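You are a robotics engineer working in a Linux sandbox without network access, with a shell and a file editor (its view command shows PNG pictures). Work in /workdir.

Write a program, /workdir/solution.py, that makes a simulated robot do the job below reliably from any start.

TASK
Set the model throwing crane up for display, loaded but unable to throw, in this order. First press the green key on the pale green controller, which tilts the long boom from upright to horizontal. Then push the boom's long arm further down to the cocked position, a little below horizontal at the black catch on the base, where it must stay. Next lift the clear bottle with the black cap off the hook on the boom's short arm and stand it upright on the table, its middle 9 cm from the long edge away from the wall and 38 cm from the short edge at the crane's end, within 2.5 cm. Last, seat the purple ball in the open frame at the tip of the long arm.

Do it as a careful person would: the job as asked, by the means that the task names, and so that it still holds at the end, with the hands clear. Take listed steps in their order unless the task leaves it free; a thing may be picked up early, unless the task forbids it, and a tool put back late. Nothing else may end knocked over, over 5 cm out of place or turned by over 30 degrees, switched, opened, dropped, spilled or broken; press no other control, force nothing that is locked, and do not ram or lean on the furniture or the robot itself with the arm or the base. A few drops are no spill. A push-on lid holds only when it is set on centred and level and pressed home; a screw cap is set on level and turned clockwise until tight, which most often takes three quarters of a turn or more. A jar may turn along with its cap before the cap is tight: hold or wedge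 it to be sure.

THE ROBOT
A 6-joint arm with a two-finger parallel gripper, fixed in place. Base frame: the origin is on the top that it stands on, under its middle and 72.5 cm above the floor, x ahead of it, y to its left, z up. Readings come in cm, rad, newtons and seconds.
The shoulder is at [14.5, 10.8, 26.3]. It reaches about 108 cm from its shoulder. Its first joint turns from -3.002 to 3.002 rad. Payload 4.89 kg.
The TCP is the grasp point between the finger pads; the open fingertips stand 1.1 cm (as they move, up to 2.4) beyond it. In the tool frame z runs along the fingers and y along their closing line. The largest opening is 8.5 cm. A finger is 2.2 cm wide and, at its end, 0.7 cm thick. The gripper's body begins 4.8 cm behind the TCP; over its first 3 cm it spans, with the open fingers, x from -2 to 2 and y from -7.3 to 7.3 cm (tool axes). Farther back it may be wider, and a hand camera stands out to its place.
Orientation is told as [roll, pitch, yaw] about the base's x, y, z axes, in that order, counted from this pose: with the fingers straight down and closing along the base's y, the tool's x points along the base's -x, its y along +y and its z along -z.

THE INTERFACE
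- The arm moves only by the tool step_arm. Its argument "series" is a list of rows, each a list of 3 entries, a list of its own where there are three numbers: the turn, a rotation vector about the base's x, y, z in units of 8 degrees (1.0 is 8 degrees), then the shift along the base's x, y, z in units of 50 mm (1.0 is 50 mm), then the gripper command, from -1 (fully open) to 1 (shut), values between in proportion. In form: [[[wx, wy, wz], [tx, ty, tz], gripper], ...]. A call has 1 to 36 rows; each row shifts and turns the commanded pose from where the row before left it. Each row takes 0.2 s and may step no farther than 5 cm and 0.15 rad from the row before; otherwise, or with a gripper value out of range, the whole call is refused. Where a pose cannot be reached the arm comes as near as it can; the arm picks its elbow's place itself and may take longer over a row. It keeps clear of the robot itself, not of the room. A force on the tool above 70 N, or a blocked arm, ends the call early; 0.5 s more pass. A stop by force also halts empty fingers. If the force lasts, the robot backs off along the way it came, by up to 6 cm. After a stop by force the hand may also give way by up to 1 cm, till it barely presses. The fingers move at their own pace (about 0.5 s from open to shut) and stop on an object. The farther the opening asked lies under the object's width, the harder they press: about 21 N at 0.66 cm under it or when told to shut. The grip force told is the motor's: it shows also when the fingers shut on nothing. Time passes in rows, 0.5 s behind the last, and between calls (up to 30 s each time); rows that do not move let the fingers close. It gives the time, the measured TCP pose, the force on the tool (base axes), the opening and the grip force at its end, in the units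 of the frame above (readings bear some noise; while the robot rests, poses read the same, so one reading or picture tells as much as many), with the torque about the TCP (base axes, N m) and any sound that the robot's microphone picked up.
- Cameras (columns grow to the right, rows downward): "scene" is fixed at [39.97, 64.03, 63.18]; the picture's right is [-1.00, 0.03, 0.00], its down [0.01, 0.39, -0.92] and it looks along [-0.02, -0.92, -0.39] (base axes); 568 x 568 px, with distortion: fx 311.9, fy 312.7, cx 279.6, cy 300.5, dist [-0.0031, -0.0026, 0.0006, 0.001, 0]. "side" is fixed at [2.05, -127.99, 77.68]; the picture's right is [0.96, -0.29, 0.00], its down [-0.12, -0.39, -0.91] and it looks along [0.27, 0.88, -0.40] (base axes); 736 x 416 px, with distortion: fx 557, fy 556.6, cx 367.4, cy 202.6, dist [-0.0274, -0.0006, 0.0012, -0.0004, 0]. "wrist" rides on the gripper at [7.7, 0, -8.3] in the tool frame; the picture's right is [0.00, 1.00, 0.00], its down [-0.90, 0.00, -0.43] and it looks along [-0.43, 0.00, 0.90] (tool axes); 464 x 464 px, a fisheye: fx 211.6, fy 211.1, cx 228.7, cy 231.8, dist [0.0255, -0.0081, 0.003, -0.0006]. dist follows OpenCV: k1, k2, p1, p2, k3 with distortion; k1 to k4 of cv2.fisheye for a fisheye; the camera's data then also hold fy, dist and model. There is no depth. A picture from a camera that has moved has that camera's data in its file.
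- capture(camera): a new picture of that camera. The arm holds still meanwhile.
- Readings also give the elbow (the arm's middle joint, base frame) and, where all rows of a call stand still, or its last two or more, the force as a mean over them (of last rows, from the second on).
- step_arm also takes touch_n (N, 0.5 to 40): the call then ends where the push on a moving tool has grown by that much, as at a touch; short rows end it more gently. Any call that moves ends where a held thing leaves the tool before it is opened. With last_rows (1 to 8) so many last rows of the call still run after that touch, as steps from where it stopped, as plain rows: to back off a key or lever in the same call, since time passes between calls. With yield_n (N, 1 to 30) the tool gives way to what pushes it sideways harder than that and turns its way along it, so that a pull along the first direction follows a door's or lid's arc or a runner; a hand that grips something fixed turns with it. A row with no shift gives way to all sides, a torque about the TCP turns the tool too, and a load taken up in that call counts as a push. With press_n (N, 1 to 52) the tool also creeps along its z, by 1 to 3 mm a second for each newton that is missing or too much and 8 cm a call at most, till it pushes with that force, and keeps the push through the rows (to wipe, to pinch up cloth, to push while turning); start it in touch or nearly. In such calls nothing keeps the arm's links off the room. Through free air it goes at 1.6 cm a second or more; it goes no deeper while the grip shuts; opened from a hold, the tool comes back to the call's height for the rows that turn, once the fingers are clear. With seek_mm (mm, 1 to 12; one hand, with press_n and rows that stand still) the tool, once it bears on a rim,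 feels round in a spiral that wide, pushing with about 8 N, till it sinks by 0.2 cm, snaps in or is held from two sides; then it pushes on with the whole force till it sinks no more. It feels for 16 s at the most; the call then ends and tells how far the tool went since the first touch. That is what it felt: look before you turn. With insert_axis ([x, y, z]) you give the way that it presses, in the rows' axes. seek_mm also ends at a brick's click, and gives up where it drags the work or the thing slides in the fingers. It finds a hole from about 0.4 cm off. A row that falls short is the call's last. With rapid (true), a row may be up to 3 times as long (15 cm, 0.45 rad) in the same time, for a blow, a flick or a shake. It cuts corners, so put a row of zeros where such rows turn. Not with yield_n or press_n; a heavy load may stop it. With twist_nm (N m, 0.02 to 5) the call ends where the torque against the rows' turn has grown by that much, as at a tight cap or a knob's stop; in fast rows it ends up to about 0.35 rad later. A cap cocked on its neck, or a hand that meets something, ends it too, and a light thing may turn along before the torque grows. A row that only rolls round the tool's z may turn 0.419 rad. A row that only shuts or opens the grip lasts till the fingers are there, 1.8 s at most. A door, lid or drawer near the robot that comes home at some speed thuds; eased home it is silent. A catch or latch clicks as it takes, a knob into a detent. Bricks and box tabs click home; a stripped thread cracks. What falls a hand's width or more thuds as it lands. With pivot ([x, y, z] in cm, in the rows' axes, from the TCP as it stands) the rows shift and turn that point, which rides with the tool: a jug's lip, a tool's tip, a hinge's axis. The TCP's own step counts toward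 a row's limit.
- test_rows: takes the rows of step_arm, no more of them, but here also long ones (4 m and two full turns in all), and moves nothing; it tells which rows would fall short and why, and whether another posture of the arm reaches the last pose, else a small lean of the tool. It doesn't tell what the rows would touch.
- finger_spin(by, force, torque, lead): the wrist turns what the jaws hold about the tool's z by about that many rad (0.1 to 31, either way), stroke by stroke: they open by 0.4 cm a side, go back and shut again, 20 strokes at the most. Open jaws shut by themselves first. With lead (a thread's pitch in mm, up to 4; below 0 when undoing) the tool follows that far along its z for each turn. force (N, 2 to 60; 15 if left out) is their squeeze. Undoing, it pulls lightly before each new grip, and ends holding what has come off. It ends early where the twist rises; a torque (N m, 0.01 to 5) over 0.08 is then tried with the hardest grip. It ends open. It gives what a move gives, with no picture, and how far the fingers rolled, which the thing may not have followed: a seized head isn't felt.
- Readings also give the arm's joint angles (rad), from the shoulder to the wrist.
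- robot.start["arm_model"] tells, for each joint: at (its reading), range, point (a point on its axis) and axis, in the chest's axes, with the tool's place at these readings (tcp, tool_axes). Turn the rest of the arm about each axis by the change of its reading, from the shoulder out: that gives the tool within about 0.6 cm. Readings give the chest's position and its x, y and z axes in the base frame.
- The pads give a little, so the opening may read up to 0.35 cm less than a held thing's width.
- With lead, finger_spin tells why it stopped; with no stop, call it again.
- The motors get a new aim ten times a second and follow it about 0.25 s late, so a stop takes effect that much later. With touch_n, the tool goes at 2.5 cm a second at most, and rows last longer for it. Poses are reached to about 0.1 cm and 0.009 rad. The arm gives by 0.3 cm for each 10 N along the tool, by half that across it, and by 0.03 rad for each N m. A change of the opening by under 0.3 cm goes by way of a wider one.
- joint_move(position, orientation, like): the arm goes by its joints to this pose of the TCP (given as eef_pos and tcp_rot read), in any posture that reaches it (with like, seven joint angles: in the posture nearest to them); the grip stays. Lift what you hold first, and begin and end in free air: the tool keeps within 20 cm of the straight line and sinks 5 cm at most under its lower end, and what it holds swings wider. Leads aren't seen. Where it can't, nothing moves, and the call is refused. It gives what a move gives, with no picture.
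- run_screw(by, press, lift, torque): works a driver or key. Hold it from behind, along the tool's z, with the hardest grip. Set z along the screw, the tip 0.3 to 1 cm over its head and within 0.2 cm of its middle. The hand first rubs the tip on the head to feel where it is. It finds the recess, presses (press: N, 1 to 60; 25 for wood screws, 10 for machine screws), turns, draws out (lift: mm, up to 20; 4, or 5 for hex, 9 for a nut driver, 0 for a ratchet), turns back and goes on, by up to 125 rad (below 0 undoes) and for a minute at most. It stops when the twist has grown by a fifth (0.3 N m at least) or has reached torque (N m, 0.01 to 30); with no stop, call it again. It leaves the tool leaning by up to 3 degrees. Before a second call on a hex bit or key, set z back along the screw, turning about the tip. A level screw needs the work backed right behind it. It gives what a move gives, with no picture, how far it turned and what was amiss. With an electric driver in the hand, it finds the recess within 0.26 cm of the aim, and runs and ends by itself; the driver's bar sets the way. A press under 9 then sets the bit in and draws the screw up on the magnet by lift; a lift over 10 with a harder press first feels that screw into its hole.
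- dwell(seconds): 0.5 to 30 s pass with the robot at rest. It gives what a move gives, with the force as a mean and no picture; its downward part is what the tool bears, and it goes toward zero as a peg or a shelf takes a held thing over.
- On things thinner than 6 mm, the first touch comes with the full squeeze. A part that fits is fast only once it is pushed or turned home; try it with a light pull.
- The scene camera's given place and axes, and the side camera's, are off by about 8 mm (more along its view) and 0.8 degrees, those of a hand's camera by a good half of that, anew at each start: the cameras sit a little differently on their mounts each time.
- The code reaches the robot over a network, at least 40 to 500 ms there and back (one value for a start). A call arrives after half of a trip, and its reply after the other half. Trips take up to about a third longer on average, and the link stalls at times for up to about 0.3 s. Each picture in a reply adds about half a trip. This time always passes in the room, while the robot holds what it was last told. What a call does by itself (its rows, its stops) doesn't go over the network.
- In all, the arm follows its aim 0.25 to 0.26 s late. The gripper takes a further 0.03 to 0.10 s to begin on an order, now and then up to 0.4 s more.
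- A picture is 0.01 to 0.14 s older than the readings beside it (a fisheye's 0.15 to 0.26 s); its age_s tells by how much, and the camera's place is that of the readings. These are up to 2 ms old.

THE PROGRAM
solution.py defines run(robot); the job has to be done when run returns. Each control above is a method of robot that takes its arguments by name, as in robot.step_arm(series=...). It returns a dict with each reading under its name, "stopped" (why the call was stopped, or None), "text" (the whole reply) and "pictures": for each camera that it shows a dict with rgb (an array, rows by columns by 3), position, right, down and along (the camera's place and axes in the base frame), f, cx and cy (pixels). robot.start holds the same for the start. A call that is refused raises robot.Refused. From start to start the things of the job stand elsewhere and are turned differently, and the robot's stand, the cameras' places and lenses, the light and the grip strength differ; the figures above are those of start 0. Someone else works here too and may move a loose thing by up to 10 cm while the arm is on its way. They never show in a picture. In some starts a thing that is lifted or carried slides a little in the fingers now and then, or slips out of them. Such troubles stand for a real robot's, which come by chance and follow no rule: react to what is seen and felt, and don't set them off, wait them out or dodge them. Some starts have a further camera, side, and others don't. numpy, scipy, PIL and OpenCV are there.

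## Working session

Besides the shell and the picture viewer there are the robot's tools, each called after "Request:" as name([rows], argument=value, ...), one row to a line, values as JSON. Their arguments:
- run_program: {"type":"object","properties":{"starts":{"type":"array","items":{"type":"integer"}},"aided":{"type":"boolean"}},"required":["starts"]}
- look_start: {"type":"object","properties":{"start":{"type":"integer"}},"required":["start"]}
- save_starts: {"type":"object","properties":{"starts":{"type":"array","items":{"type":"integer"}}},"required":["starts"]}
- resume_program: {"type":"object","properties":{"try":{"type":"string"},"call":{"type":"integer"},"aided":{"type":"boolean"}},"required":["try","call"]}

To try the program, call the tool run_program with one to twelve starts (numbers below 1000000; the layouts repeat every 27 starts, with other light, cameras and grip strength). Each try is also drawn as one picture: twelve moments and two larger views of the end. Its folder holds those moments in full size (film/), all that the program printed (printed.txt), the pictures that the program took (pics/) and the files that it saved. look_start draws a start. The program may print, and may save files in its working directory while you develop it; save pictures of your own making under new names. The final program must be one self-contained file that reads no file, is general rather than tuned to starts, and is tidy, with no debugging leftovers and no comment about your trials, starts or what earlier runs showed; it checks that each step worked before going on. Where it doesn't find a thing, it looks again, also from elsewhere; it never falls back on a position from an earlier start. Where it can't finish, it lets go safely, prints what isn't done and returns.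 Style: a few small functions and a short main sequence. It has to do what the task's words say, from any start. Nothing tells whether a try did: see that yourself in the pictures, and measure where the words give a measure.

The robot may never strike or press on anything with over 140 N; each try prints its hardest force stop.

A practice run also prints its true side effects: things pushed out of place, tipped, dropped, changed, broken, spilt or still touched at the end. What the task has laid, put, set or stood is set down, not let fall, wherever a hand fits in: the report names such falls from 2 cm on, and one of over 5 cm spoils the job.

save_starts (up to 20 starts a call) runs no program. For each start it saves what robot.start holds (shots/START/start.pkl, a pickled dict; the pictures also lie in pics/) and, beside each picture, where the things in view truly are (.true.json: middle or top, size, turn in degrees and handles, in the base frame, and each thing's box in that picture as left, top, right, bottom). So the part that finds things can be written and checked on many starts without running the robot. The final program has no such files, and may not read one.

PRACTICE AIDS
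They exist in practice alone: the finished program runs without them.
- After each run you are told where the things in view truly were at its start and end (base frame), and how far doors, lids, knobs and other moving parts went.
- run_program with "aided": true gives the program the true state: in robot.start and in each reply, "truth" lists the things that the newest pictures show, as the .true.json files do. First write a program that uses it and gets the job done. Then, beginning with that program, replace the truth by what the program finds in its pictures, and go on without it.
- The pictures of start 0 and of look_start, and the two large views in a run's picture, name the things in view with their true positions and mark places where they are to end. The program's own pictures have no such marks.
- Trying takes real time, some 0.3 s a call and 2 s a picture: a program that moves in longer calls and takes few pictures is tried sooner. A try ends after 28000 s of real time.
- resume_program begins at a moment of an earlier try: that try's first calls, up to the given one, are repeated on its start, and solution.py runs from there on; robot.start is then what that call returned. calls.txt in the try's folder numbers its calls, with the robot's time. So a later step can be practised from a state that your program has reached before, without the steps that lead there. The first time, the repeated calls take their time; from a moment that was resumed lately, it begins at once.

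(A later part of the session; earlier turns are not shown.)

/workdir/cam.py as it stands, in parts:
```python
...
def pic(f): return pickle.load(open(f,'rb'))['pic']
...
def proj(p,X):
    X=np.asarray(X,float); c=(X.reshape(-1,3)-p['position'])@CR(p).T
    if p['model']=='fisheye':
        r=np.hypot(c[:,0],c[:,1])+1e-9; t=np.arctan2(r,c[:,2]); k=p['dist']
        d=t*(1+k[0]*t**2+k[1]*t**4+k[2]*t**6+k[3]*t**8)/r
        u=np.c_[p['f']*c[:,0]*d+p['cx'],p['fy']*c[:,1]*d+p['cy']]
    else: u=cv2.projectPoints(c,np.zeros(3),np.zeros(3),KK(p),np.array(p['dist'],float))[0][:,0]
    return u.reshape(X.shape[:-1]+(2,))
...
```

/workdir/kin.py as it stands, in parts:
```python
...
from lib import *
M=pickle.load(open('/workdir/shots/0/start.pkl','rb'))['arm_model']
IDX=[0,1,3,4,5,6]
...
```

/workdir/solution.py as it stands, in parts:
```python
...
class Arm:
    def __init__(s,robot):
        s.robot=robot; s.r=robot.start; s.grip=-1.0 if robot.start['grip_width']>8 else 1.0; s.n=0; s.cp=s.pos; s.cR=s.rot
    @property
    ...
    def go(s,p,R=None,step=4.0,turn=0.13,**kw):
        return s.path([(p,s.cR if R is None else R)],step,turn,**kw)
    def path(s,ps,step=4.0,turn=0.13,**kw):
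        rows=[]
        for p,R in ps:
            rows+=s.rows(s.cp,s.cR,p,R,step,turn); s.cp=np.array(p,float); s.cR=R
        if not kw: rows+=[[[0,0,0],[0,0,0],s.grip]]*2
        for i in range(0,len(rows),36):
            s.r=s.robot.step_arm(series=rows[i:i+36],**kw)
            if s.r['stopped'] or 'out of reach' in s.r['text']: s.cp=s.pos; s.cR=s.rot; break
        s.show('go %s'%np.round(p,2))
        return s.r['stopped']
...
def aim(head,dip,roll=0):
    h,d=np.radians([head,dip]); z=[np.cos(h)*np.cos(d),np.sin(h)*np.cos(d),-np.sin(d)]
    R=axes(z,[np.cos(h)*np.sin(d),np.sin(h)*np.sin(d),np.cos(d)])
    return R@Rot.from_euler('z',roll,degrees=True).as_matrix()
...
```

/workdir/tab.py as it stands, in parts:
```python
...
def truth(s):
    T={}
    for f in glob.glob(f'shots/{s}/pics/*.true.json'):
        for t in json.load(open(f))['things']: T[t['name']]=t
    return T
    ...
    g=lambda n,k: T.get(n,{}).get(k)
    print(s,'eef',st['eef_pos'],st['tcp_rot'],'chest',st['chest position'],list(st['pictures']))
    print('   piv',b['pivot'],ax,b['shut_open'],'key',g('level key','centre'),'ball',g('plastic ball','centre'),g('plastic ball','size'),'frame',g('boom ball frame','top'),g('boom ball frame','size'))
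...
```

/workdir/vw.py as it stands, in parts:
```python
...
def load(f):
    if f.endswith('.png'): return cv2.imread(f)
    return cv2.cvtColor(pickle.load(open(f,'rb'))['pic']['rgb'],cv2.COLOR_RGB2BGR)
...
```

View /workdir/v/a.png

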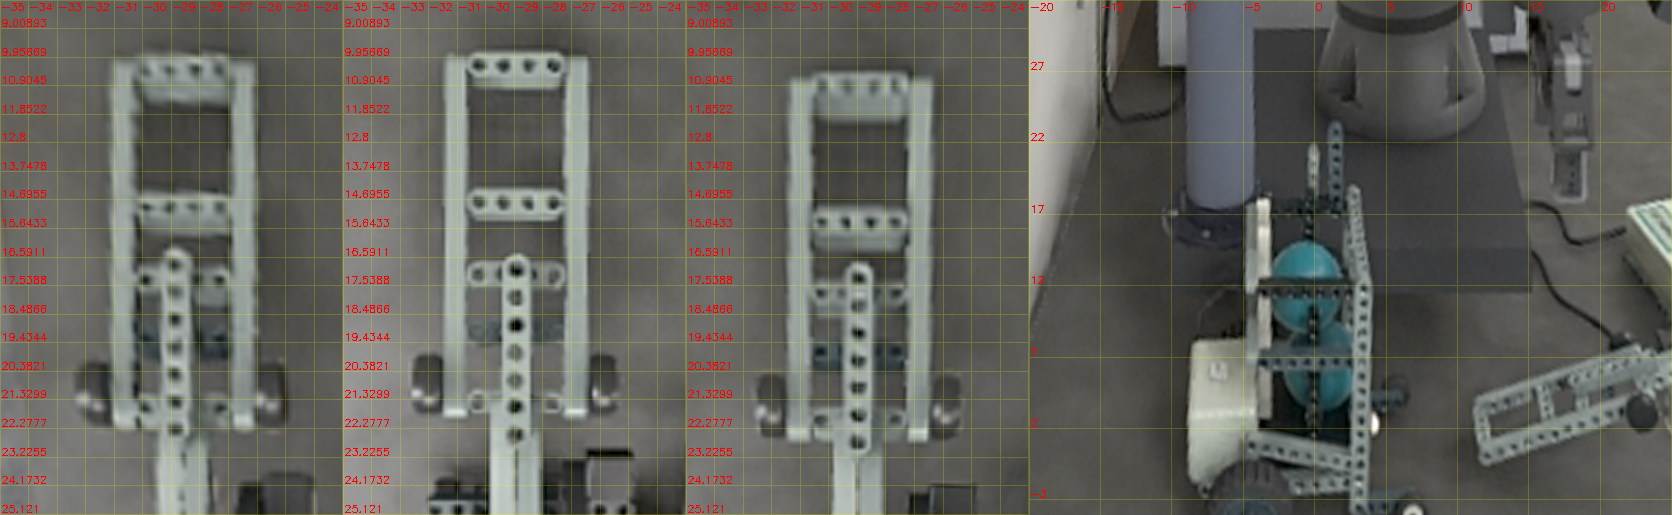

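```bash
cd /workdir; cat > main.py <<'E'
"""Set the model throwing crane up for display: level the boom, cock it, unhook the bottle, seat the ball.

Lengths are in cm and angles in degrees. A pose of the hand is (x, y, z, yaw, lean): the hand points down,
turned by yaw about the vertical and leant about its closing line, away from its camera.
Places on the crane are (out, side, up) from the boom's pivot, with out towards the short arm.
"""
from itertools import product

import cv2
import numpy as np
from scipy import ndimage
from scipy.optimize import least_squares
from scipy.spatial.transform import Rotation

# The hand and the arm.
OPEN, SHUT = -1.0, 1.0
SHUT_TIPS = 2.35                      # shut fingertips beyond the TCP
WRIST, WRIST_LINK, WRIST_OFFSET = 24.2, 10.0, 13.3
ABOVE_UPRIGHT_BOOM, ABOVE_BOTTLE = 58.0, 33.0
LOOKOUTS = [(50, -8), (48, 14), (52, -26), (40, 28), (34, -42)]

# The things' own measures.
BOX_TOP, KEY_TOP, KEY_PITCH = 4.4, 4.7, 2.65
PIVOT_HEIGHT, BOOM_TOP, PUSH_ARM = 18.1, 1.0, 22.0
LEVEL, COCKED, PAST_CATCH, UNLOADED = 0.5, -12.9, -16.3, -18.0      # rise of the long arm
FRAME, SEAT = (-48.9, 0, 0.4), (-0.3, 0, 2.0)                       # on the boom; the ball's middle from there
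FORK_END, LOOP_BAR, HUNG_CAP = (22.4, 0, 5.2), (19.4, 0, 4.6), (23.0, 0, -3.0)      # with the boom cocked
HUNG_TILT, GRASP_LEAN = 17.0, 8.0
CAP_RADIUS, CAP_HALF, CAP_HEIGHT, BOTTLE_RADIUS, BALL_RADIUS = 3.65, 1.25, 19.55, 4.4, 2.6
FROM_LONG_EDGE, FROM_SHORT_EDGE = 9.0, 38.0

UP = np.array([0.0, 0.0, 1.0])


class Trouble(Exception):
    """A step that cannot be finished."""


def turn(yaw, lean=0.0):
    return Rotation.from_euler("ZY", [yaw, lean], degrees=True).as_matrix()


def pose(place, yaw, lean=0.0):
    return np.array([*place, yaw, lean], float)


def backed(start, by):
    """The pose drawn back along the fingers."""
    return pose(start[:3] + by * turn(*start[3:])[:, 2], *start[3:])


def unit(vectors):
    return vectors / np.linalg.norm(vectors, axis=-1, keepdims=True)


def apart(a, b):
    """Horizontal distance."""
    return np.hypot(a[0] - b[0], a[1] - b[1])


def heading(vector):
    return np.degrees(np.arctan2(vector[1], vector[0]))


class Crane:
    def __init__(self, pivot, yaw):
        self.pivot, self.yaw = pivot, yaw

    def at(self, place, rise=0.0):
        """A place on the crane, or on its boom at that rise, in the base frame."""
        return self.pivot + np.asarray(place, float) @ turn(self.yaw, rise).T


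# ---------------------------------------------------------------- the hand

class Hand:
    def __init__(self, robot):
        self.robot, self.reading = robot, robot.start
        self.grip, self.mount = OPEN, np.zeros(6)
        self.aim = pose(robot.start["eef_pos"], 0)
        self.aim = self.measured()

    def measured(self):
        _, lean, yaw = np.degrees(self.reading["tcp_rot"])
        return pose(self.reading["eef_pos"], yaw - 360 * round((yaw - self.aim[3]) / 360), lean)

    def rows(self, goals, step, swing):
        rows, here = [], self.aim
        for goal in goals:
            way = goal - here
            count = int(max(np.linalg.norm(way[:3]) / step, np.hypot(*way[3:]) / swing)) + 1
            for i in range(count):
                before, after = (turn(*(here + way * k / count)[3:]) for k in (i, i + 1))
                spin = Rotation.from_matrix(after @ before.T).as_rotvec(degrees=True)
                rows.append([list(spin / 8), list(way[:3] / count / 5), self.grip])
            here = goal
        return rows

    def reach(self, *goals, step=4.0, swing=7.5, **guard):
        """Go straight from pose to pose. Tells whether the hand got there unstopped."""
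        rows = self.rows([*goals, goals[-1]], step, swing)
        for first in range(0, len(rows), 36):
            self.reading = self.robot.step_arm(series=rows[first:first + 36], **guard)
            if self.reading["stopped"] or "out of reach" in self.reading["text"]:
                self.aim = self.measured()
                return False
        self.aim = goals[-1]
        self.aim = (self.aim + self.measured()) / 2
        return True

    def move(self, *goals, **how):
        if not self.reach(*goals, **how):
            raise Trouble(f"the arm did not get through ({self.reading['stopped'] or 'out of reach'})")

    def raised(self, by):
        return self.aim + pose(by * UP, 0)

    def travel(self, goal, height):
        """Up to that height at least, across, and down to the goal."""
        top = max(height, goal[2])
        over = pose((*goal[:2], top), *goal[3:])
        self.move(self.raised(max(top - self.aim[2], 0)), over, goal)

    def fingers(self, grip):
        self.grip = grip
        self.reading = self.robot.step_arm(series=[[[0, 0, 0], [0, 0, 0], grip]] * 3)

    def holds(self, width):
        return self.grip == SHUT and abs(self.reading["grip_width"] - width) < 0.7

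    def wait(self, seconds):
        self.reading = self.robot.dwell(seconds=seconds)

    def look(self):
        return View(self.robot.capture(camera="wrist")["pictures"]["wrist"], self.mount)

    def search(self, what, places, find, height=0.0):
        """Look from one pose after the other until find(view) gives something."""
        for place in places:
            self.travel(place, height)
            found = find(self.look())
            if found is not None:
                return found
        raise Trouble(f"{what} was not found")


# ---------------------------------------------------------------- seeing

class View:
    """A picture of the hand's fisheye camera, scaled so that the room's usual grey is 1."""

    def __init__(self, picture, mount):
        self.picture = picture
        rgb = picture["rgb"].astype(np.float32)
        size = len(rgb)
        self.rgb = rgb / np.median(rgb[size // 8:size * 5 // 8, size // 6:size * 5 // 6], axis=(0, 1))
        self.remount(mount)

    def remount(self, mount):
        """Correct the camera's given place and axes by a shift and a turn in its own axes."""
        axes = np.array([self.picture[name] for name in ("right", "down", "along")])
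        self.eye = self.picture["position"] + mount[:3] @ axes
        self.axes = Rotation.from_rotvec(mount[3:], degrees=True).as_matrix() @ axes
        return self

    def pixels(self, points):
        lens = self.picture
        x, y, z = np.moveaxis((points - self.eye) @ self.axes.T, -1, 0)
        off = np.hypot(x, y) + 1e-9
        angle = np.arctan2(off, z)
        scale = angle * np.polyval([*lens["dist"][::-1], 1], angle ** 2) / off
        return np.stack([lens["f"] * x * scale + lens["cx"], lens["fy"] * y * scale + lens["cy"]], -1)

    def rays(self, pixels):
        lens = self.picture
        matrix = np.array([[lens["f"], 0, lens["cx"]], [0, lens["fy"], lens["cy"]], [0, 0, 1]])
        flat = cv2.fisheye.undistortPoints(pixels.reshape(-1, 1, 2).astype(float), matrix, np.array(lens["dist"]))
        return unit(np.c_[flat[:, 0], np.ones(len(flat))] @ self.axes)

    def colour(self, points):
        where = np.moveaxis(self.pixels(points)[..., ::-1], -1, 0)
        return np.stack([ndimage.map_coordinates(self.rgb[..., c], where, order=1) for c in range(3)], -1)

    def light(self, points):
        return np.log(self.colour(points).mean(-1) + 0.2)

    def spots(self, mask_of, middle, reach, grain):
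        """(area, middle) of the patches that mask_of picks on the level plane round middle, largest first."""
        steps = np.arange(-reach, reach, grain)
        grid = middle + np.stack(np.meshgrid(steps, steps, [0.0], indexing="ij"), -1)[:, :, 0]
        labels, count = ndimage.label(ndimage.binary_fill_holes(mask_of(self.colour(grid))))
        patches = [grid[box][labels[box] == i + 1] for i, box in enumerate(ndimage.find_objects(labels))]
        return [(len(patch) * grain ** 2, patch.mean(0)) for patch in sorted(patches, key=len, reverse=True)]


def tinted(strong, weak, least):
    """Mask of the colours whose strong channels all exceed their weak ones by that share."""
    def mask_of(rgb):
        high, low = (rgb[..., ["rgb".index(name) for name in names]] for names in (strong, weak))
        return high.min(-1) - low.max(-1) > least * (rgb.max(-1) + 0.2)
    return mask_of


def find_controller(view):
    """Rough middle of the pale box that bears a teal display."""
    def pale(rgb):
        return ndimage.binary_opening(ndimage.binary_fill_holes(rgb[..., 1] > 1.6), np.ones((9, 9)))
    below = np.array([*view.eye[:2], BOX_TOP])
    displays = [middle for area, middle in view.spots(tinted("gb", "r", 0.08), below, 45, 0.3) if area > 2]
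    for area, middle in view.spots(pale, below, 45, 0.3):
        if 60 < area < 200 and any(apart(middle, display) < 5 for display in displays):
            return middle
    return None


def find_keys(view, near):
    """Middles of the green key, the yellow key and the display."""
    found = []
    for mask_of, height, least, most in ((tinted("g", "rb", 0.13), KEY_TOP - 0.1, 0.25, 2.5),
                                         (tinted("rg", "b", 0.25), KEY_TOP - 0.1, 0.4, 2.5),
                                         (tinted("gb", "r", 0.12), BOX_TOP, 8, 25)):
        found.append([middle for area, middle in view.spots(mask_of, np.array([*near[:2], height]), 14, 0.07)
                      if least < area < most])
    for green, yellow, display in product(*found):
        if abs(apart(green, yellow) - 2 * KEY_PITCH) < 0.6 and max(apart(green, display), apart(yellow, display)) < 6:
            return np.array([green, yellow, display])
    return None


def fit_mount(views, sightings):
    """The camera's true seat on the hand, from the same marks seen from several poses, and the misfit."""
    seen = [view.pixels(marks) for view, marks in zip(views, sightings)]
    heights = sightings[0][:, 2]

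    def misfit(guess):
        marks = np.c_[guess[6:].reshape(-1, 2), heights]
        errors = [view.remount(guess[:6]).pixels(marks) - pixels for view, pixels in zip(views, seen)]
        return np.r_[np.ravel(errors), 0.4 * guess[:6]]
    fit = least_squares(misfit, np.r_[np.zeros(6), sightings[0][:, :2].ravel()], loss="soft_l1")
    return fit.x[:6], np.sqrt(np.mean(fit.fun ** 2))


def find_pivot(view):
    """The crane, from the two magenta spacers on its axle. Its short arm points away from the robot."""
    spots = view.spots(tinted("rb", "g", 0.12), np.array([*view.eye[:2], PIVOT_HEIGHT]), 45, 0.12)
    spacers = [middle for area, middle in spots if 1 < area < 9]
    for a, b in product(spacers, repeat=2):
        out = np.cross(a - b, UP)
        if 3.2 < apart(a, b) < 6.5 and out @ a > 0:
            return Crane((a + b) / 2, heading(out))
    return None


def boom_contrast(view, crane, rise, span):
    """How much lighter than both its sides the boom's line is over that span."""
    line = crane.at([(out, 0, 0.7) for out in np.linspace(*span, 60)], rise)
    across = unit(np.cross(line[-1] - line[0], line - view.eye))
    light = view.light(line + np.array([-1.6, -1.1, -0.55, 0.55, 1.1, 1.6])[:, None, None] * across)
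    return np.mean(light[2:4].min(0) - (light[:2].mean(0) + light[4:].mean(0)) / 2)


def find_crane(view):
    """The crane as seen from straight above its boom, which gives its line exactly."""
    rough = find_pivot(view)
    if rough is None:
        return None
    best = rough
    for sides, yaws in ((np.arange(-0.6, 0.7, 0.3), np.arange(-12, 12, 0.7)),
                        (np.arange(-0.3, 0.31, 0.05), np.arange(-1, 1.01, 0.15))):
        guesses = [Crane(best.at((0, side, 0)), best.yaw + yaw) for side, yaw in product(sides, yaws)]
        best = max(guesses, key=lambda crane: boom_contrast(view, crane, LEVEL, (-30, 15)))
    return best if boom_contrast(view, best, LEVEL, (-30, 15)) > 0.3 else None


def find_rise(view, crane):
    """The long arm's angle above the horizontal, from a view beside the crane."""
    contrast, rise = max((boom_contrast(view, crane, rise, (-28, 14)), rise) for rise in np.arange(-24, 46, 0.25))
    return rise if contrast > 0.15 else None


def best_shift(view, light, dark, axes, reach):
    """The shift along two axes at which the light and dark points fit the picture best, and their contrast."""
    shift = np.zeros(3)
    for span, grain in ((reach, 0.2), (0.3, 0.04)):
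        steps = np.arange(-span, span + grain / 2, grain)
        shifts = shift + np.array(list(product(steps, steps))) @ axes[:, :2].T
        contrast = (view.light(light + shifts[:, None]) - view.light(dark + shifts[:, None])).mean(1)
        shift = shifts[contrast.argmax()]
    return shift, contrast.max()


def find_cap(view, near, axis, reach):
    """Middle of the cap at that height, from the outline of its black side."""
    side = unit(np.cross(axis, view.eye - near))
    front = np.cross(side, axis)
    angles = np.radians(np.linspace(-75, 75, 25))[:, None]
    arc = CAP_RADIUS * (np.cos(angles) * front + np.sin(angles) * side)
    ends = [(sign * CAP_RADIUS * side + up * axis, sign * side) for sign in (-1, 1) for up in np.linspace(-1, 1, 9)]
    rim = np.vstack([arc + CAP_HALF * axis, arc - CAP_HALF * axis, [point for point, _ in ends]])
    out = np.vstack([[axis] * len(arc), [-axis] * len(arc), [way for _, way in ends]])
    shift, contrast = best_shift(view, near + rim + 0.3 * out, near + rim - 0.3 * out, np.eye(3), reach)
    return near + shift if contrast > 0.25 else None


def find_frame(view, crane, rise):
    """Middle of the open frame at the long arm's tip, from its light bars round a dark opening."""
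    axes, middle = turn(crane.yaw, rise), crane.at(FRAME, rise)
    bars = [(along, sign * 1.7, 0, 0, sign, 0) for sign in (-1, 1) for along in np.linspace(-1.5, 1.5, 9)]
    bars += [(sign * 2.0, along, 0, sign, 0, 0) for sign in (-1, 1) for along in np.linspace(-1.2, 1.2, 9)]
    edge, out = (part @ axes.T for part in np.hsplit(np.array(bars), 2))
    shift, contrast = best_shift(view, middle + edge + 0.2 * out, middle + edge - 0.2 * out, axes, 1.6)
    return middle + shift if contrast > 0.2 else None


def find_edge(view, start, yaw, length, depth):
    """(point, outward normal) of the table's edge, sought up to depth beyond start in about that direction."""
    def step_at(offsets, yaw):
        out, along = turn(yaw)[:, 0], turn(yaw)[:, 1]
        line = start + offsets[:, None, None] * out + np.linspace(-length / 2, length / 2, 96)[:, None] * along
        step = np.log(view.colour(line + 0.35 * out) + 0.1) - np.log(view.colour(line - 0.35 * out) + 0.1)
        return np.sqrt(np.linalg.norm(step.reshape(-1, 8, 12, 3).mean(2), axis=-1)).mean(1) ** 2
    offsets, yaws = np.arange(0, depth, 0.12), yaw + np.arange(-10, 10.1, 0.4)
    steps = np.array([step_at(offsets, one) for one in yaws])
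    row, column = np.unravel_index(steps.argmax(), steps.shape)
    out = turn(yaws[row])[:, 0]
    return (start + offsets[column] * out, out) if steps.max() > 2.5 * np.median(steps) else None


def find_ball(view, height=BALL_RADIUS):
    """Middle of the purple ball, if its outline is round and as large as it must look at that height."""
    purple = tinted("b", "rg", 0.14)(view.rgb) & (view.rgb[..., 0] > 0.97 * view.rgb[..., 1])
    outlines, _ = cv2.findContours(purple.astype(np.uint8), cv2.RETR_EXTERNAL, cv2.CHAIN_APPROX_NONE)
    for outline in sorted(outlines, key=len, reverse=True)[:5]:
        if cv2.contourArea(outline) < 60:
            continue
        rays = view.rays(cv2.convexHull(outline))
        cone = np.linalg.lstsq(rays, np.ones(len(rays)), rcond=None)[0]
        way, angles = unit(cone), np.arccos(np.clip(rays @ unit(cone), -1, 1))
        distance = (height - view.eye[2]) / way[2]
        if angles.std() < 0.12 * angles.mean() and abs(distance * np.sin(angles.mean()) / BALL_RADIUS - 1) < 0.2:
            return view.eye + distance * way
    return None


# ---------------------------------------------------------------- keeping clear

def beads(a, b, radius):
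    """A rod as a row of spheres (x, y, z, radius)."""
    count = int(np.linalg.norm(np.subtract(b, a)) / max(radius / 2, 1)) + 2
    return np.c_[np.linspace(a, b, count), np.full(count, radius)]


HAND_SHAPE = np.vstack([beads((0, side * 4.6, -0.2), (0, side * 4.6, 2), 1.1) for side in (-1, 1)]
                       + [beads((0, -5.4, up), (0, 5.4, up), 2.2) for up in (4.5, 7.5)]
                       + [beads((0, 0, 11), (0, 0, WRIST), 4.2), beads((-7.8, 0, 9.3), (3.8, 0, 9.6), 2.3)])


def arm_shape(hand_pose, shoulder):
    """Spheres round the open hand and the two wrist links behind it."""
    axes = turn(*hand_pose[3:])
    wrist = hand_pose[:3] + WRIST * axes[:, 2]
    swing = heading(wrist - shoulder) - np.degrees(np.arcsin(min(WRIST_OFFSET / apart(wrist, shoulder), 1)))
    left = turn(swing)[:, 1]
    knee = wrist + WRIST_LINK * unit(np.cross(axes[:, 2], left))
    return np.vstack([np.c_[hand_pose[:3] + HAND_SHAPE[:, :3] @ axes.T, HAND_SHAPE[:, 3]],
                      beads(wrist, knee, 4.5), beads(knee, knee - (WRIST_OFFSET + 1) * left, 5.0)])


def clearance(shape, obstacles):
    gaps = np.linalg.norm(shape[:, None, :3] - obstacles[:, :3], axis=-1) - shape[:, 3:] - obstacles[:, 3]
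    return gaps.min()


class Site:
    """What is known of the table and the things on it."""

    def __init__(self, shoulder, crane, keys):
        self.shoulder, self.crane, self.keys = shoulder, crane, keys
        self.bottle = None

    def obstacles(self):
        at, low = self.crane.at, 3 - PIVOT_HEIGHT
        rods = [(at((-33, 0, low + 1)), at((0, 0, low + 1)), 5.5),                  # base and winch
                (at((-28, 7, low)), at((-10, 6, low)), 2.5),                        # catch motor and bracket
                (at((-1, 0, low)), at((-1, 0, -3)), 6.0),                           # tower
                (at((-50, 0, 0), UNLOADED), at((22, 0, 0), UNLOADED), 2.5),         # boom
                (at((-25, 12, low - 1)), at((-1, 6.5, -1.5)), 0.8),                 # sensor cable
                (self.keys[0] * (1, 1, 0), self.keys[2] * (1, 1, 0), 6.0)]          # controller
        if self.bottle is not None:
            foot, loop = self.bottle * (1, 1, 0), self.bottle + turn(self.crane.yaw) @ (-5, 0, 0)
            rods += [(foot, self.bottle - 1.5 * UP, BOTTLE_RADIUS), (loop, loop + 5.5 * UP, 1.7)]
        return np.vstack([beads(*rod) for rod in rods])

    def room(self, poses):
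        obstacles = self.obstacles()
        return min(clearance(arm_shape(one, self.shoulder), obstacles) for one in poses)

    def ball_grasp(self, ball):
        """The grasp of the ball that leaves the arm the most room, as upright as may be."""
        def worth(grasp):
            room = self.room([backed(grasp, by) for by in (0, 4, 8, 13)])
            return min(room, 3) - 0.02 * abs(grasp[4]) - 0.002 * abs(grasp[3] + 90)
        bearing = heading(ball - self.shoulder)
        yaws = [yaw for yaw in range(-210, 151, 15) if abs(bearing - 20 - yaw) < 155]
        grasp = max((backed(pose(ball, yaw, lean), 0.5) for yaw in yaws for lean in range(-30, 31, 10)), key=worth)
        if self.room([grasp]) < 0:
            raise Trouble("there is no room to grasp the ball")
        return grasp


# ---------------------------------------------------------------- the steps

def near_keys(site, offset, yaw):
    return pose(site.keys[0] + turn(site.crane.yaw) @ offset, site.crane.yaw + yaw)


def survey(hand):
    """Find the crane and the controller, and learn the camera's seat on the hand from the keys."""
    def both(view):
        found = find_pivot(view), find_controller(view)
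        return None if any(one is None for one in found) else found
    lookouts = [pose((x, y, ABOVE_UPRIGHT_BOOM), 0) for x, y in LOOKOUTS]
    crane, box = hand.search("the crane with its controller", lookouts, both)
    site = Site(np.array(hand.robot.start["arm_model"]["point"][0]), crane, [box])
    hand.move(near_keys(site, (10, 6, ABOVE_UPRIGHT_BOOM - BOX_TOP), 0))
    for _ in range(3):
        views, sightings = [], []
        for offset, yaw in (((9, 8, 26), 0), ((4, 3, 24), -170), ((3, 11, 11), -170),
                            ((11, 2, 11), -90), ((3, 1, 9), 0)):
            hand.move(near_keys(site, offset, yaw))
            view = hand.look()
            keys = find_keys(view, site.keys[0])
            if keys is not None:
                site.keys = keys
                views.append(view)
                sightings.append(keys)
        if len(views) >= 4:
            mount, misfit = fit_mount(views, sightings)
            if misfit < 0.7:
                hand.mount = mount
                return site
    raise Trouble("the controller's keys were not made out")


def press_green_key(hand, site):
    """Hover over the key till it lies right under the fingertips, then press it."""
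    hand.fingers(SHUT)
    for _ in range(5):
        places = [hand.aim] + [near_keys(site, offset, 0) for offset in ((5, 2, 16), (9, 8, 26))]
        site.keys = hand.search("the green key", places, lambda view: find_keys(view, site.keys[0]))
        green, yellow, _ = site.keys
        row = (heading(yellow - green) - site.crane.yaw) % 180 - 90
        press = pose((*green[:2], KEY_TOP + SHUT_TIPS), site.crane.yaw + row)
        if np.linalg.norm(hand.measured()[:3] - backed(press, 3)[:3]) < 0.3:
            hand.reach(backed(press, 0.6), backed(press, -0.7), step=0.12, touch_n=5)
            hand.move(backed(press, 8))
            return
        hand.travel(backed(press, 3), press[2] + 3)
    raise Trouble("the hand did not come to rest over the green key")


def boom_rise(hand, site):
    places = [pose(site.crane.at(place), site.crane.yaw - 90) for place in ((-10, 17, 17), (-14, 22, 22))]
    return hand.search("the boom", places, lambda view: find_rise(view, site.crane), ABOVE_BOTTLE)


def level_boom(hand, site):
    for _ in range(3):
        press_green_key(hand, site)
        hand.fingers(OPEN)
        hand.wait(3)
        if abs(boom_rise(hand, site) - LEVEL) < 8:
            places = [pose(site.crane.at(place), site.crane.yaw) for place in ((-4, 0, 20), (0, 0, 25), (-7, 1, 18))]
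            site.crane = hand.search("the boom's line", places, find_crane)
            return
        hand.move(near_keys(site, (5, 2, 16), 0))
    raise Trouble("the boom did not come level")


def cock_boom(hand, site):
    """Push the long arm past the catch with shut fingers, and ease it back onto the catch."""
    def touching(rise):
        out, rise = 1.1 - PUSH_ARM, np.radians(rise)
        return pose(site.crane.at((-PUSH_ARM, 0, BOOM_TOP / np.cos(rise) - out * np.tan(rise) + SHUT_TIPS)),
                    site.crane.yaw)
    for deeper in (0, 1, 2):
        hand.grip = SHUT
        hand.travel(backed(touching(LEVEL), 1.5), ABOVE_BOTTLE)
        hand.reach(touching(PAST_CATCH - deeper), step=0.25, touch_n=8)
        hand.move(touching(COCKED + 3), step=0.25)
        hand.move(hand.raised(6))
        hand.grip = OPEN
        if boom_rise(hand, site) < COCKED + 3:
            return
    raise Trouble("the boom did not stay at the catch")


def find_goal(hand, site):
    """Where the bottle is to stand, measured from the table's two edges."""
    crane, edges = site.crane, []
    for start, yaw, places in (((-14, 32), 0, ((-10, 30, 18), (-16, 40, 26), (-6, 24, 24))),
                               ((-24, -4.5), -90, ((-24, -6, 18), (-16, -4, 24), (-28, -8, 22)))):
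        start = crane.at((*start, -PIVOT_HEIGHT))
        places = [pose(crane.at(place), crane.yaw + yaw) for place in places]
        edges.append(hand.search("the table's edge", places,
                                 lambda view: find_edge(view, start, crane.yaw + yaw, 38, 18), ABOVE_BOTTLE))
    (long_point, long_out), (short_point, short_out) = edges
    goal = np.linalg.solve([long_out[:2], short_out[:2]],
                           [long_point @ long_out - FROM_LONG_EDGE, short_point @ short_out - FROM_SHORT_EDGE])
    return np.array([*goal, CAP_HEIGHT])


def unhook_bottle(hand, site):
    """Take the cap from above, just beyond the fork, and lift the loop over the hook's tip.

    Returns the cap's place from the TCP, with the bottle upright in the hand."""
    crane = site.crane
    hung, axis = crane.at(HUNG_CAP), turn(crane.yaw, HUNG_TILT)[:, 2]
    places = [pose(hung + turn(crane.yaw) @ place, crane.yaw - 90) for place in ((1, 10, 14), (-1, 13, 16))]
    for _ in range(3):
        cap = hand.search("the bottle's cap", places, lambda view: find_cap(view, hung, axis, 2), ABOVE_BOTTLE)
        side = (cap - hung) @ turn(crane.yaw)[:, 1]
        gate = crane.at(np.add(FORK_END, (2.7, side, 0)))
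        way_in = [backed(pose(gate, crane.yaw, lean), by) for by, lean in ((4, -4), (0, 0), (-4, 5), (-7.5, GRASP_LEAN))]
        hand.travel(way_in[0], gate[2] + 7)
        hand.move(way_in[0])
        if hand.reach(*way_in[1:], step=0.4, swing=1.2, touch_n=4):
            hand.fingers(SHUT)
        if hand.holds(2 * CAP_RADIUS):
            grasp, bar = hand.measured(), crane.at(np.add(LOOP_BAR, (0, side, 0)))
            axes = turn(crane.yaw)

            def lifted(out, up, back):
                arm = turn(crane.yaw, -back) @ axes.T @ (grasp[:3] - bar)
                return pose(bar + axes @ (out, 0, up) + arm, crane.yaw, GRASP_LEAN - back)
            way_out = [lifted(*one) for one in ((-0.4, 1.7, 2), (-0.4, 4.7, 10), (1.5, 4.7, 14), (4, 4.7, HUNG_TILT))]
            if hand.reach(*way_out, step=0.35, swing=1.2, touch_n=9):
                return turn(crane.yaw, -HUNG_TILT) @ axes.T @ (cap - grasp[:3])
            if hand.holds(2 * CAP_RADIUS):
                hand.move(way_out[0], grasp, step=0.35, swing=1.2)
        hand.fingers(OPEN)
        hand.move(*[one for one in way_in[::-1] if one[2] > hand.aim[2]] or way_in[:1], step=0.8, swing=2.5)
    raise Trouble("the bottle did not come off the hook")


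def set_down(hand, target):
    """Lower what the hand holds till it rests, at about that pose, and let go. Tells whether it did."""
    hand.move(target + pose(1.5 * UP, 0), step=1.5)
    hand.reach(target - pose(1.5 * UP, 0), step=0.12, touch_n=3)
    hand.fingers(OPEN)
    hand.move(hand.raised(9), step=1.5)


def standing_cap(hand, site, near):
    places = [pose(near + turn(site.crane.yaw) @ place, site.crane.yaw + yaw)
              for place, yaw in (((-9, 0, 14), 0), ((0, 10, 14), -90))]
    return hand.search("the standing bottle", places, lambda view: find_cap(view, near, UP, 6), ABOVE_BOTTLE)


def stand_bottle(hand, site):
    goal = find_goal(hand, site)
    cap_offset = unhook_bottle(hand, site)
    target = pose(goal - cap_offset, *hand.aim[3:])
    out, side = turn(site.crane.yaw)[:, :2].T
    over = target + pose(3.5 * UP, 0)
    hand.move(hand.aim + pose(12 * side - out + 2 * UP, 0), over + pose(18 * out, 0), over, step=2.5)
    set_down(hand, target)
    site.bottle = standing_cap(hand, site, goal)
    if apart(site.bottle, goal) > 1.5:
        raise Trouble("the bottle stands off its place")


def locate_ball(hand, site):
    places = [pose(site.crane.at(place), site.crane.yaw + yaw)
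              for place, yaw in (((-6, 20, 20), 0), ((-6, 42, 20), 0), ((-24, 14, 20), -90), ((-12, 60, 24), 0),
                                 ((-36, 0, 20), -90))]
    return hand.search("the ball", places, find_ball, ABOVE_BOTTLE)


def pick_ball(hand, site):
    """Grasp the ball where a last look from just above it shows it, and lift it."""
    ball = None
    for _ in range(6):
        ball = locate_ball(hand, site) if ball is None else ball
        grasp = site.ball_grasp(ball)
        hand.travel(backed(grasp, 12), ABOVE_BOTTLE)
        before, ball = ball, find_ball(hand.look())
        if ball is None or apart(ball, before) > 1:
            continue
        grasp = backed(pose(ball, *grasp[3:]), 0.5)
        hand.move(backed(grasp, 6))
        if hand.reach(grasp, step=0.5, touch_n=5):
            hand.fingers(SHUT)
        if not hand.holds(2 * BALL_RADIUS):
            hand.fingers(OPEN)
        hand.reach(backed(grasp, 12), step=1.5)
        if hand.holds(2 * BALL_RADIUS):
            return
        hand.fingers(OPEN)
        ball = None
    raise Trouble("the ball could not be picked up")


def seat_ball(hand, site):
    crane = site.crane
    rise = boom_rise(hand, site)
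    if rise > COCKED + 3:
        raise Trouble("the boom has left the catch")
    yaw = crane.yaw - 180
    places = [pose(crane.at(FRAME, UNLOADED) + turn(crane.yaw) @ place, yaw) for place in ((-1, 0, 12), (2, 0, 15))]
    frame = hand.search("the frame", places, lambda view: find_frame(view, crane, UNLOADED), ABOVE_BOTTLE)
    seat = frame + turn(crane.yaw, UNLOADED) @ SEAT
    target = backed(pose(seat, yaw), 0.5)
    for _ in range(3):
        pick_ball(hand, site)
        for height in (16, ABOVE_BOTTLE):
            start, end = (pose((*one[:2], height), *one[3:]) for one in (hand.aim, target))
            if site.room(np.linspace(start, end, 20)) > 2:
                break
        hand.move(start, end, step=2.5)
        set_down(hand, target)
        ball = find_ball(hand.look(), seat[2])
        if ball is not None and apart(ball, seat) < 1:
            return
    raise Trouble("the ball did not stay in the frame")


def run(robot):
    hand = Hand(robot)
    steps = [(level_boom, "level the boom"), (cock_boom, "cock the boom"),
             (stand_bottle, "stand the bottle on the table"), (seat_ball, "seat the ball")]
    try:
        site = survey(hand)
        while steps:
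            steps[0][0](hand, site)
            steps.pop(0)
        hand.move(hand.raised(12))
    except (Trouble, robot.Refused) as trouble:
        print(f"Stopped: {trouble}. Not done: {', '.join(name for _, name in steps)}.")
E
cat > dbg.py <<'E'


# ---- development logging (not part of the final program)
import pickle as _pk, time as _tm
def _fmt(v):
    if isinstance(v,Crane): return 'Crane(%s, %.2f)'%(np.round(v.pivot,2),v.yaw)
    if isinstance(v,(tuple,list)): return '('+', '.join(_fmt(x) for x in v)+')'
    if isinstance(v,np.ndarray): return str(np.round(v,2).tolist())
    if isinstance(v,float): return '%.2f'%v
    return str(v)
def _wrap(name):
    f=globals()[name]
    def g(*a,**k):
        t=_tm.process_time(); r=f(*a,**k); print('  %s -> %s  (%.1fs)'%(name,_fmt(r),_tm.process_time()-t)); return r
    globals()[name]=g
for _n in ('find_controller','find_keys','fit_mount','find_pivot','find_crane','find_rise','best_shift','find_cap','find_frame','find_edge','find_ball','find_goal'):
    if _n in globals(): _wrap(_n)
class _Rob:
    def __init__(s,r): s.r=r; s.start=r.start; s.Refused=r.Refused; s.n=0
    def __getattr__(s,name):
        def call(**k):
            r=getattr(s.r,name)(**k); s.n+=1
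            if name=='capture': print(s.n,'capture')
            elif 'eef_pos' in r:
                print(s.n,name,len(k.get('series',[])),k.get('touch_n',''),'t',r['time'],r['eef_pos'],np.round(np.degrees(r['tcp_rot'])).tolist(),'F',r['ft_force'],'w',r['grip_width'],'STOP '+r['stopped'][:110] if r['stopped'] else '',[l[:160] for l in r['text'].split('\n') if 'heard' in l or 'out of reach' in l] or '')
            else: print(s.n,name,r['text'][:300])
            return r
        return call
_look=Hand.look
def _look2(self):
    v=_look(self); _pk.dump(dict(pic=v.picture,mount=self.mount),open('v%03d.pkl'%self.robot.n,'wb')); return v
Hand.look=_look2
_run=run
def run(robot): _run(_Rob(robot))
E
cat > dev.sh <<'E'
#!/bin/bash
cat /workdir/main.py /workdir/dbg.py "$@" > /workdir/solution.py
E
chmod +x dev.sh; ./dev.sh
cat > t5.py <<'E'
from main import *
from cam import pic
from tab import truth
import pickle,time
Z=np.zeros(6); np.set_printoptions(precision=2,suppress=True)
V=lambda f:View(pic('runs/'+f+'_wrist.pkl'),Z)
for st in range(27):
    v=View(pickle.load(open(f'shots/{st}/start.pkl','rb'))['pictures']['wrist'],Z); T=truth(st); o=np.array(T['long boom']['pivot'])
    c=find_pivot(v); b=find_controller(v); ball=find_ball(v)
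    print(st,v.eye,'piv',c and (c.pivot-o,round(c.yaw,1)),'box',None if b is None else b-o-[-29.2,17.7,-13.7],'ball',None if ball is None else ball-T['plastic ball']['centre'])
for f in('003_start0/c1','003_start0/c2','003_start0/c3','003_start0/e1'): print(find_keys(V(f),np.array([31,-12,4])))
cr=Crane(np.array([59.4,-28.9,18.1]),0)
for f in('003_start0/c1','003_start0/over','003_start0/e1','008_start0/s2','008_start0/s1'): print(f,find_rise(V(f),cr))
for f in('005_start0/h3','005_start0/h6'): print(find_cap(V(f),cr.at(HUNG_CAP),turn(0,17)[:,2],2))
print(find_cap(V('008_start0/s2'),np.array([47,0,19.5]),UP,6))
for f in('008_start0/f1','008_start0/f2'): print(find_frame(V(f),cr,-18),cr.at(FRAME,-18))
print(find_edge(V('003_start0/over'),cr.at((-14,32,-18.1)),0,38,18),find_edge(V('008_start0/f0'),cr.at((-24,-4.5,-18.1)),-90,38,18))
E
time python3 t5.py
```

```text
0 [ 44.85 -19.64  56.4 ] piv (array([-0.13, -0.44,  0.  ]), np.float64(0.5)) box [-0.19 -0.15  0.  ] ball [-0.41 -0.3   0.  ]
1 [42.05 -2.91 60.02] piv (array([0.14, 0.17, 0.  ]), np.float64(2.4)) box [0.32 0.8  0.  ] ball [0.04 0.66 0.  ]
2 [51.02 -0.87 52.84] piv (array([ 0.36, -0.51,  0.  ]), np.float64(10.3)) box None ball [-0.32  0.03  0.  ]
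3 [47.85 -7.91 57.44] piv (array([ 0.03, -1.26,  0.  ]), np.float64(0.8)) box None ball [ 0.04 -0.44  0.  ]
4 [ 37.73 -21.87  57.75] piv (array([0.7 , 0.42, 0.  ]), np.float64(-0.4)) box [-23.77 -40.73   0.  ] ball [0.12 0.62 0.  ]
5 [39.36 -9.83 53.95] piv (array([-0.07, -0.89,  0.  ]), np.float64(7.0)) box None ball [-0.48 -0.86  0.  ]
6 [ 23.63 -35.68  62.51] piv (array([ 1.06, -0.39,  0.  ]), np.float64(-2.3)) box None ball [ 0.19 -1.1   0.  ]
7 [ 36.14 -35.06  55.59] piv (array([-0.04,  0.29,  0.  ]), np.float64(0.1)) box [-20.2    5.75   0.  ] ball [ 0.1  -0.29  0.  ]
8 [39.71 14.93 53.91] piv None box [ 0.29 -0.61  0.  ] ball [ 0.11 -1.03  0.  ]
9 [ 19.52 -49.02  54.25] piv None box None ball [-0.57 -1.25  0.  ]
10 [ 36.41 -17.67  63.08] piv (array([0.1 , 0.15, 0.  ]), np.float64(1.2)) box [-0.2   0.42  0.  ] ball [-0.21  0.38  0.  ]
11 [45.15 -9.99 55.22] piv (array([ 0.67, -0.3 ,  0.  ]), np.float64(6.6)) box [ 0.74 -0.38  0.  ] ball [ 0.28 -0.43  0.  ]
12 [ 41.62 -26.7   56.38] piv (array([0.8 , 0.74, 0.  ]), np.float64(-0.2)) box None ball [0.44 0.82 0.  ]
13 [47.64 -8.92 57.24] piv (array([-0.41, -1.43,  0.  ]), np.float64(1.0)) box None ball [-0.4  -1.14  0.  ]
14 [ 29.86 -29.15  62.79] piv (array([-0.27,  0.44,  0.  ]), np.float64(0.7)) box [-0.7   0.51  0.  ] ball [-0.67  0.52  0.  ]
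15 [ 33.77 -23.17  60.89] piv (array([ 0.71, -0.21,  0.  ]), np.float64(3.5)) box None ball [0.3 0.  0. ]
16 [52.63 13.24 53.85] piv None box [1.05 0.51 0.  ] ball [ 0.27 -0.02  0.  ]
17 [ 13.65 -51.95  55.55] piv None box None ball [-0.16 -0.34 -0.  ]
18 [45.41 -5.79 63.3 ] piv (array([0.17, 0.28, 0.  ]), np.float64(4.8)) box [0.23 0.4  0.  ] ball [-0.15  0.26  0.  ]
19 [45.42 -0.62 53.59] piv (array([-0.66, -1.34,  0.  ]), np.float64(-2.2)) box [-0.74  0.01  0.  ] ball [-1.04 -0.02  0.  ]
20 [ 37.62 -18.56  58.57] piv (array([-0.45, -0.32,  0.  ]), np.float64(0.6)) box [-0.39  0.27  0.  ] ball [-0.36  0.05  0.  ]
21 [48.95  0.97 58.87] piv (array([-0.22, -2.1 ,  0.  ]), np.float64(0.0)) box None ball [-0.35 -0.53  0.  ]
22 [ 34.73 -17.47  63.17] piv (array([ 0.33, -0.25,  0.  ]), np.float64(2.7)) box [-0.42  0.02  0.  ] ball [-0.28  0.15  0.  ]
23 [35.61 -3.02 63.39] piv (array([ 0.63, -0.52,  0.  ]), np.float64(6.6)) box [0.12 0.28 0.  ] ball [0.11 0.09 0.  ]
24 [ 45.29 -18.12  54.1 ] piv (array([ 0.33, -0.75,  0.  ]), np.float64(2.7)) box None ball [ 0.24 -0.71  0.  ]
25 [ 18.28 -46.97  54.38] piv None box None ball [0.97 0.34 0.  ]
26 [47.69 -6.7  54.93] piv (array([ 0.02, -0.46,  0.  ]), np.float64(-4.3)) box None ball [ 0.29 -0.01  0.  ]
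[[ 31.29 -12.36   4.6 ]
 [ 29.86  -7.22   4.6 ]
 [ 27.18 -10.09   4.4 ]]
[[ 31.51 -12.21   4.6 ]
 [ 30.06  -7.05   4.6 ]
 [ 27.4   -9.89   4.4 ]]
[[ 31.57 -12.25   4.6 ]
 [ 30.08  -7.07   4.6 ]
 [ 27.43  -9.92   4.4 ]]
[[ 31.59 -12.33   4.6 ]
 [ 30.15  -7.23   4.6 ]
 [ 27.52 -10.06   4.4 ]]
003_start0/c1 None
003_start0/over None
003_start0/e1 None
008_start0/s2 -17.5
008_start0/s1 None
[ 82.34 -28.96  15.1 ]
[ 82.3  -29.04  15.1 ]
[46.94  1.06 19.5 ]
[ 12.98 -29.     3.44] [ 12.77 -28.9    3.37]
[ 13.02 -28.92   3.45] [ 12.77 -28.9    3.37]
(array([55.72,  3.03,  0.  ]), array([ 1.  , -0.01, -0.  ])) (array([ 35.4, -33.4,   0. ]), array([-0.07, -1.  , -0.  ]))
real	0m6.224s
user	0m5.579s
sys	0m0.477s
```

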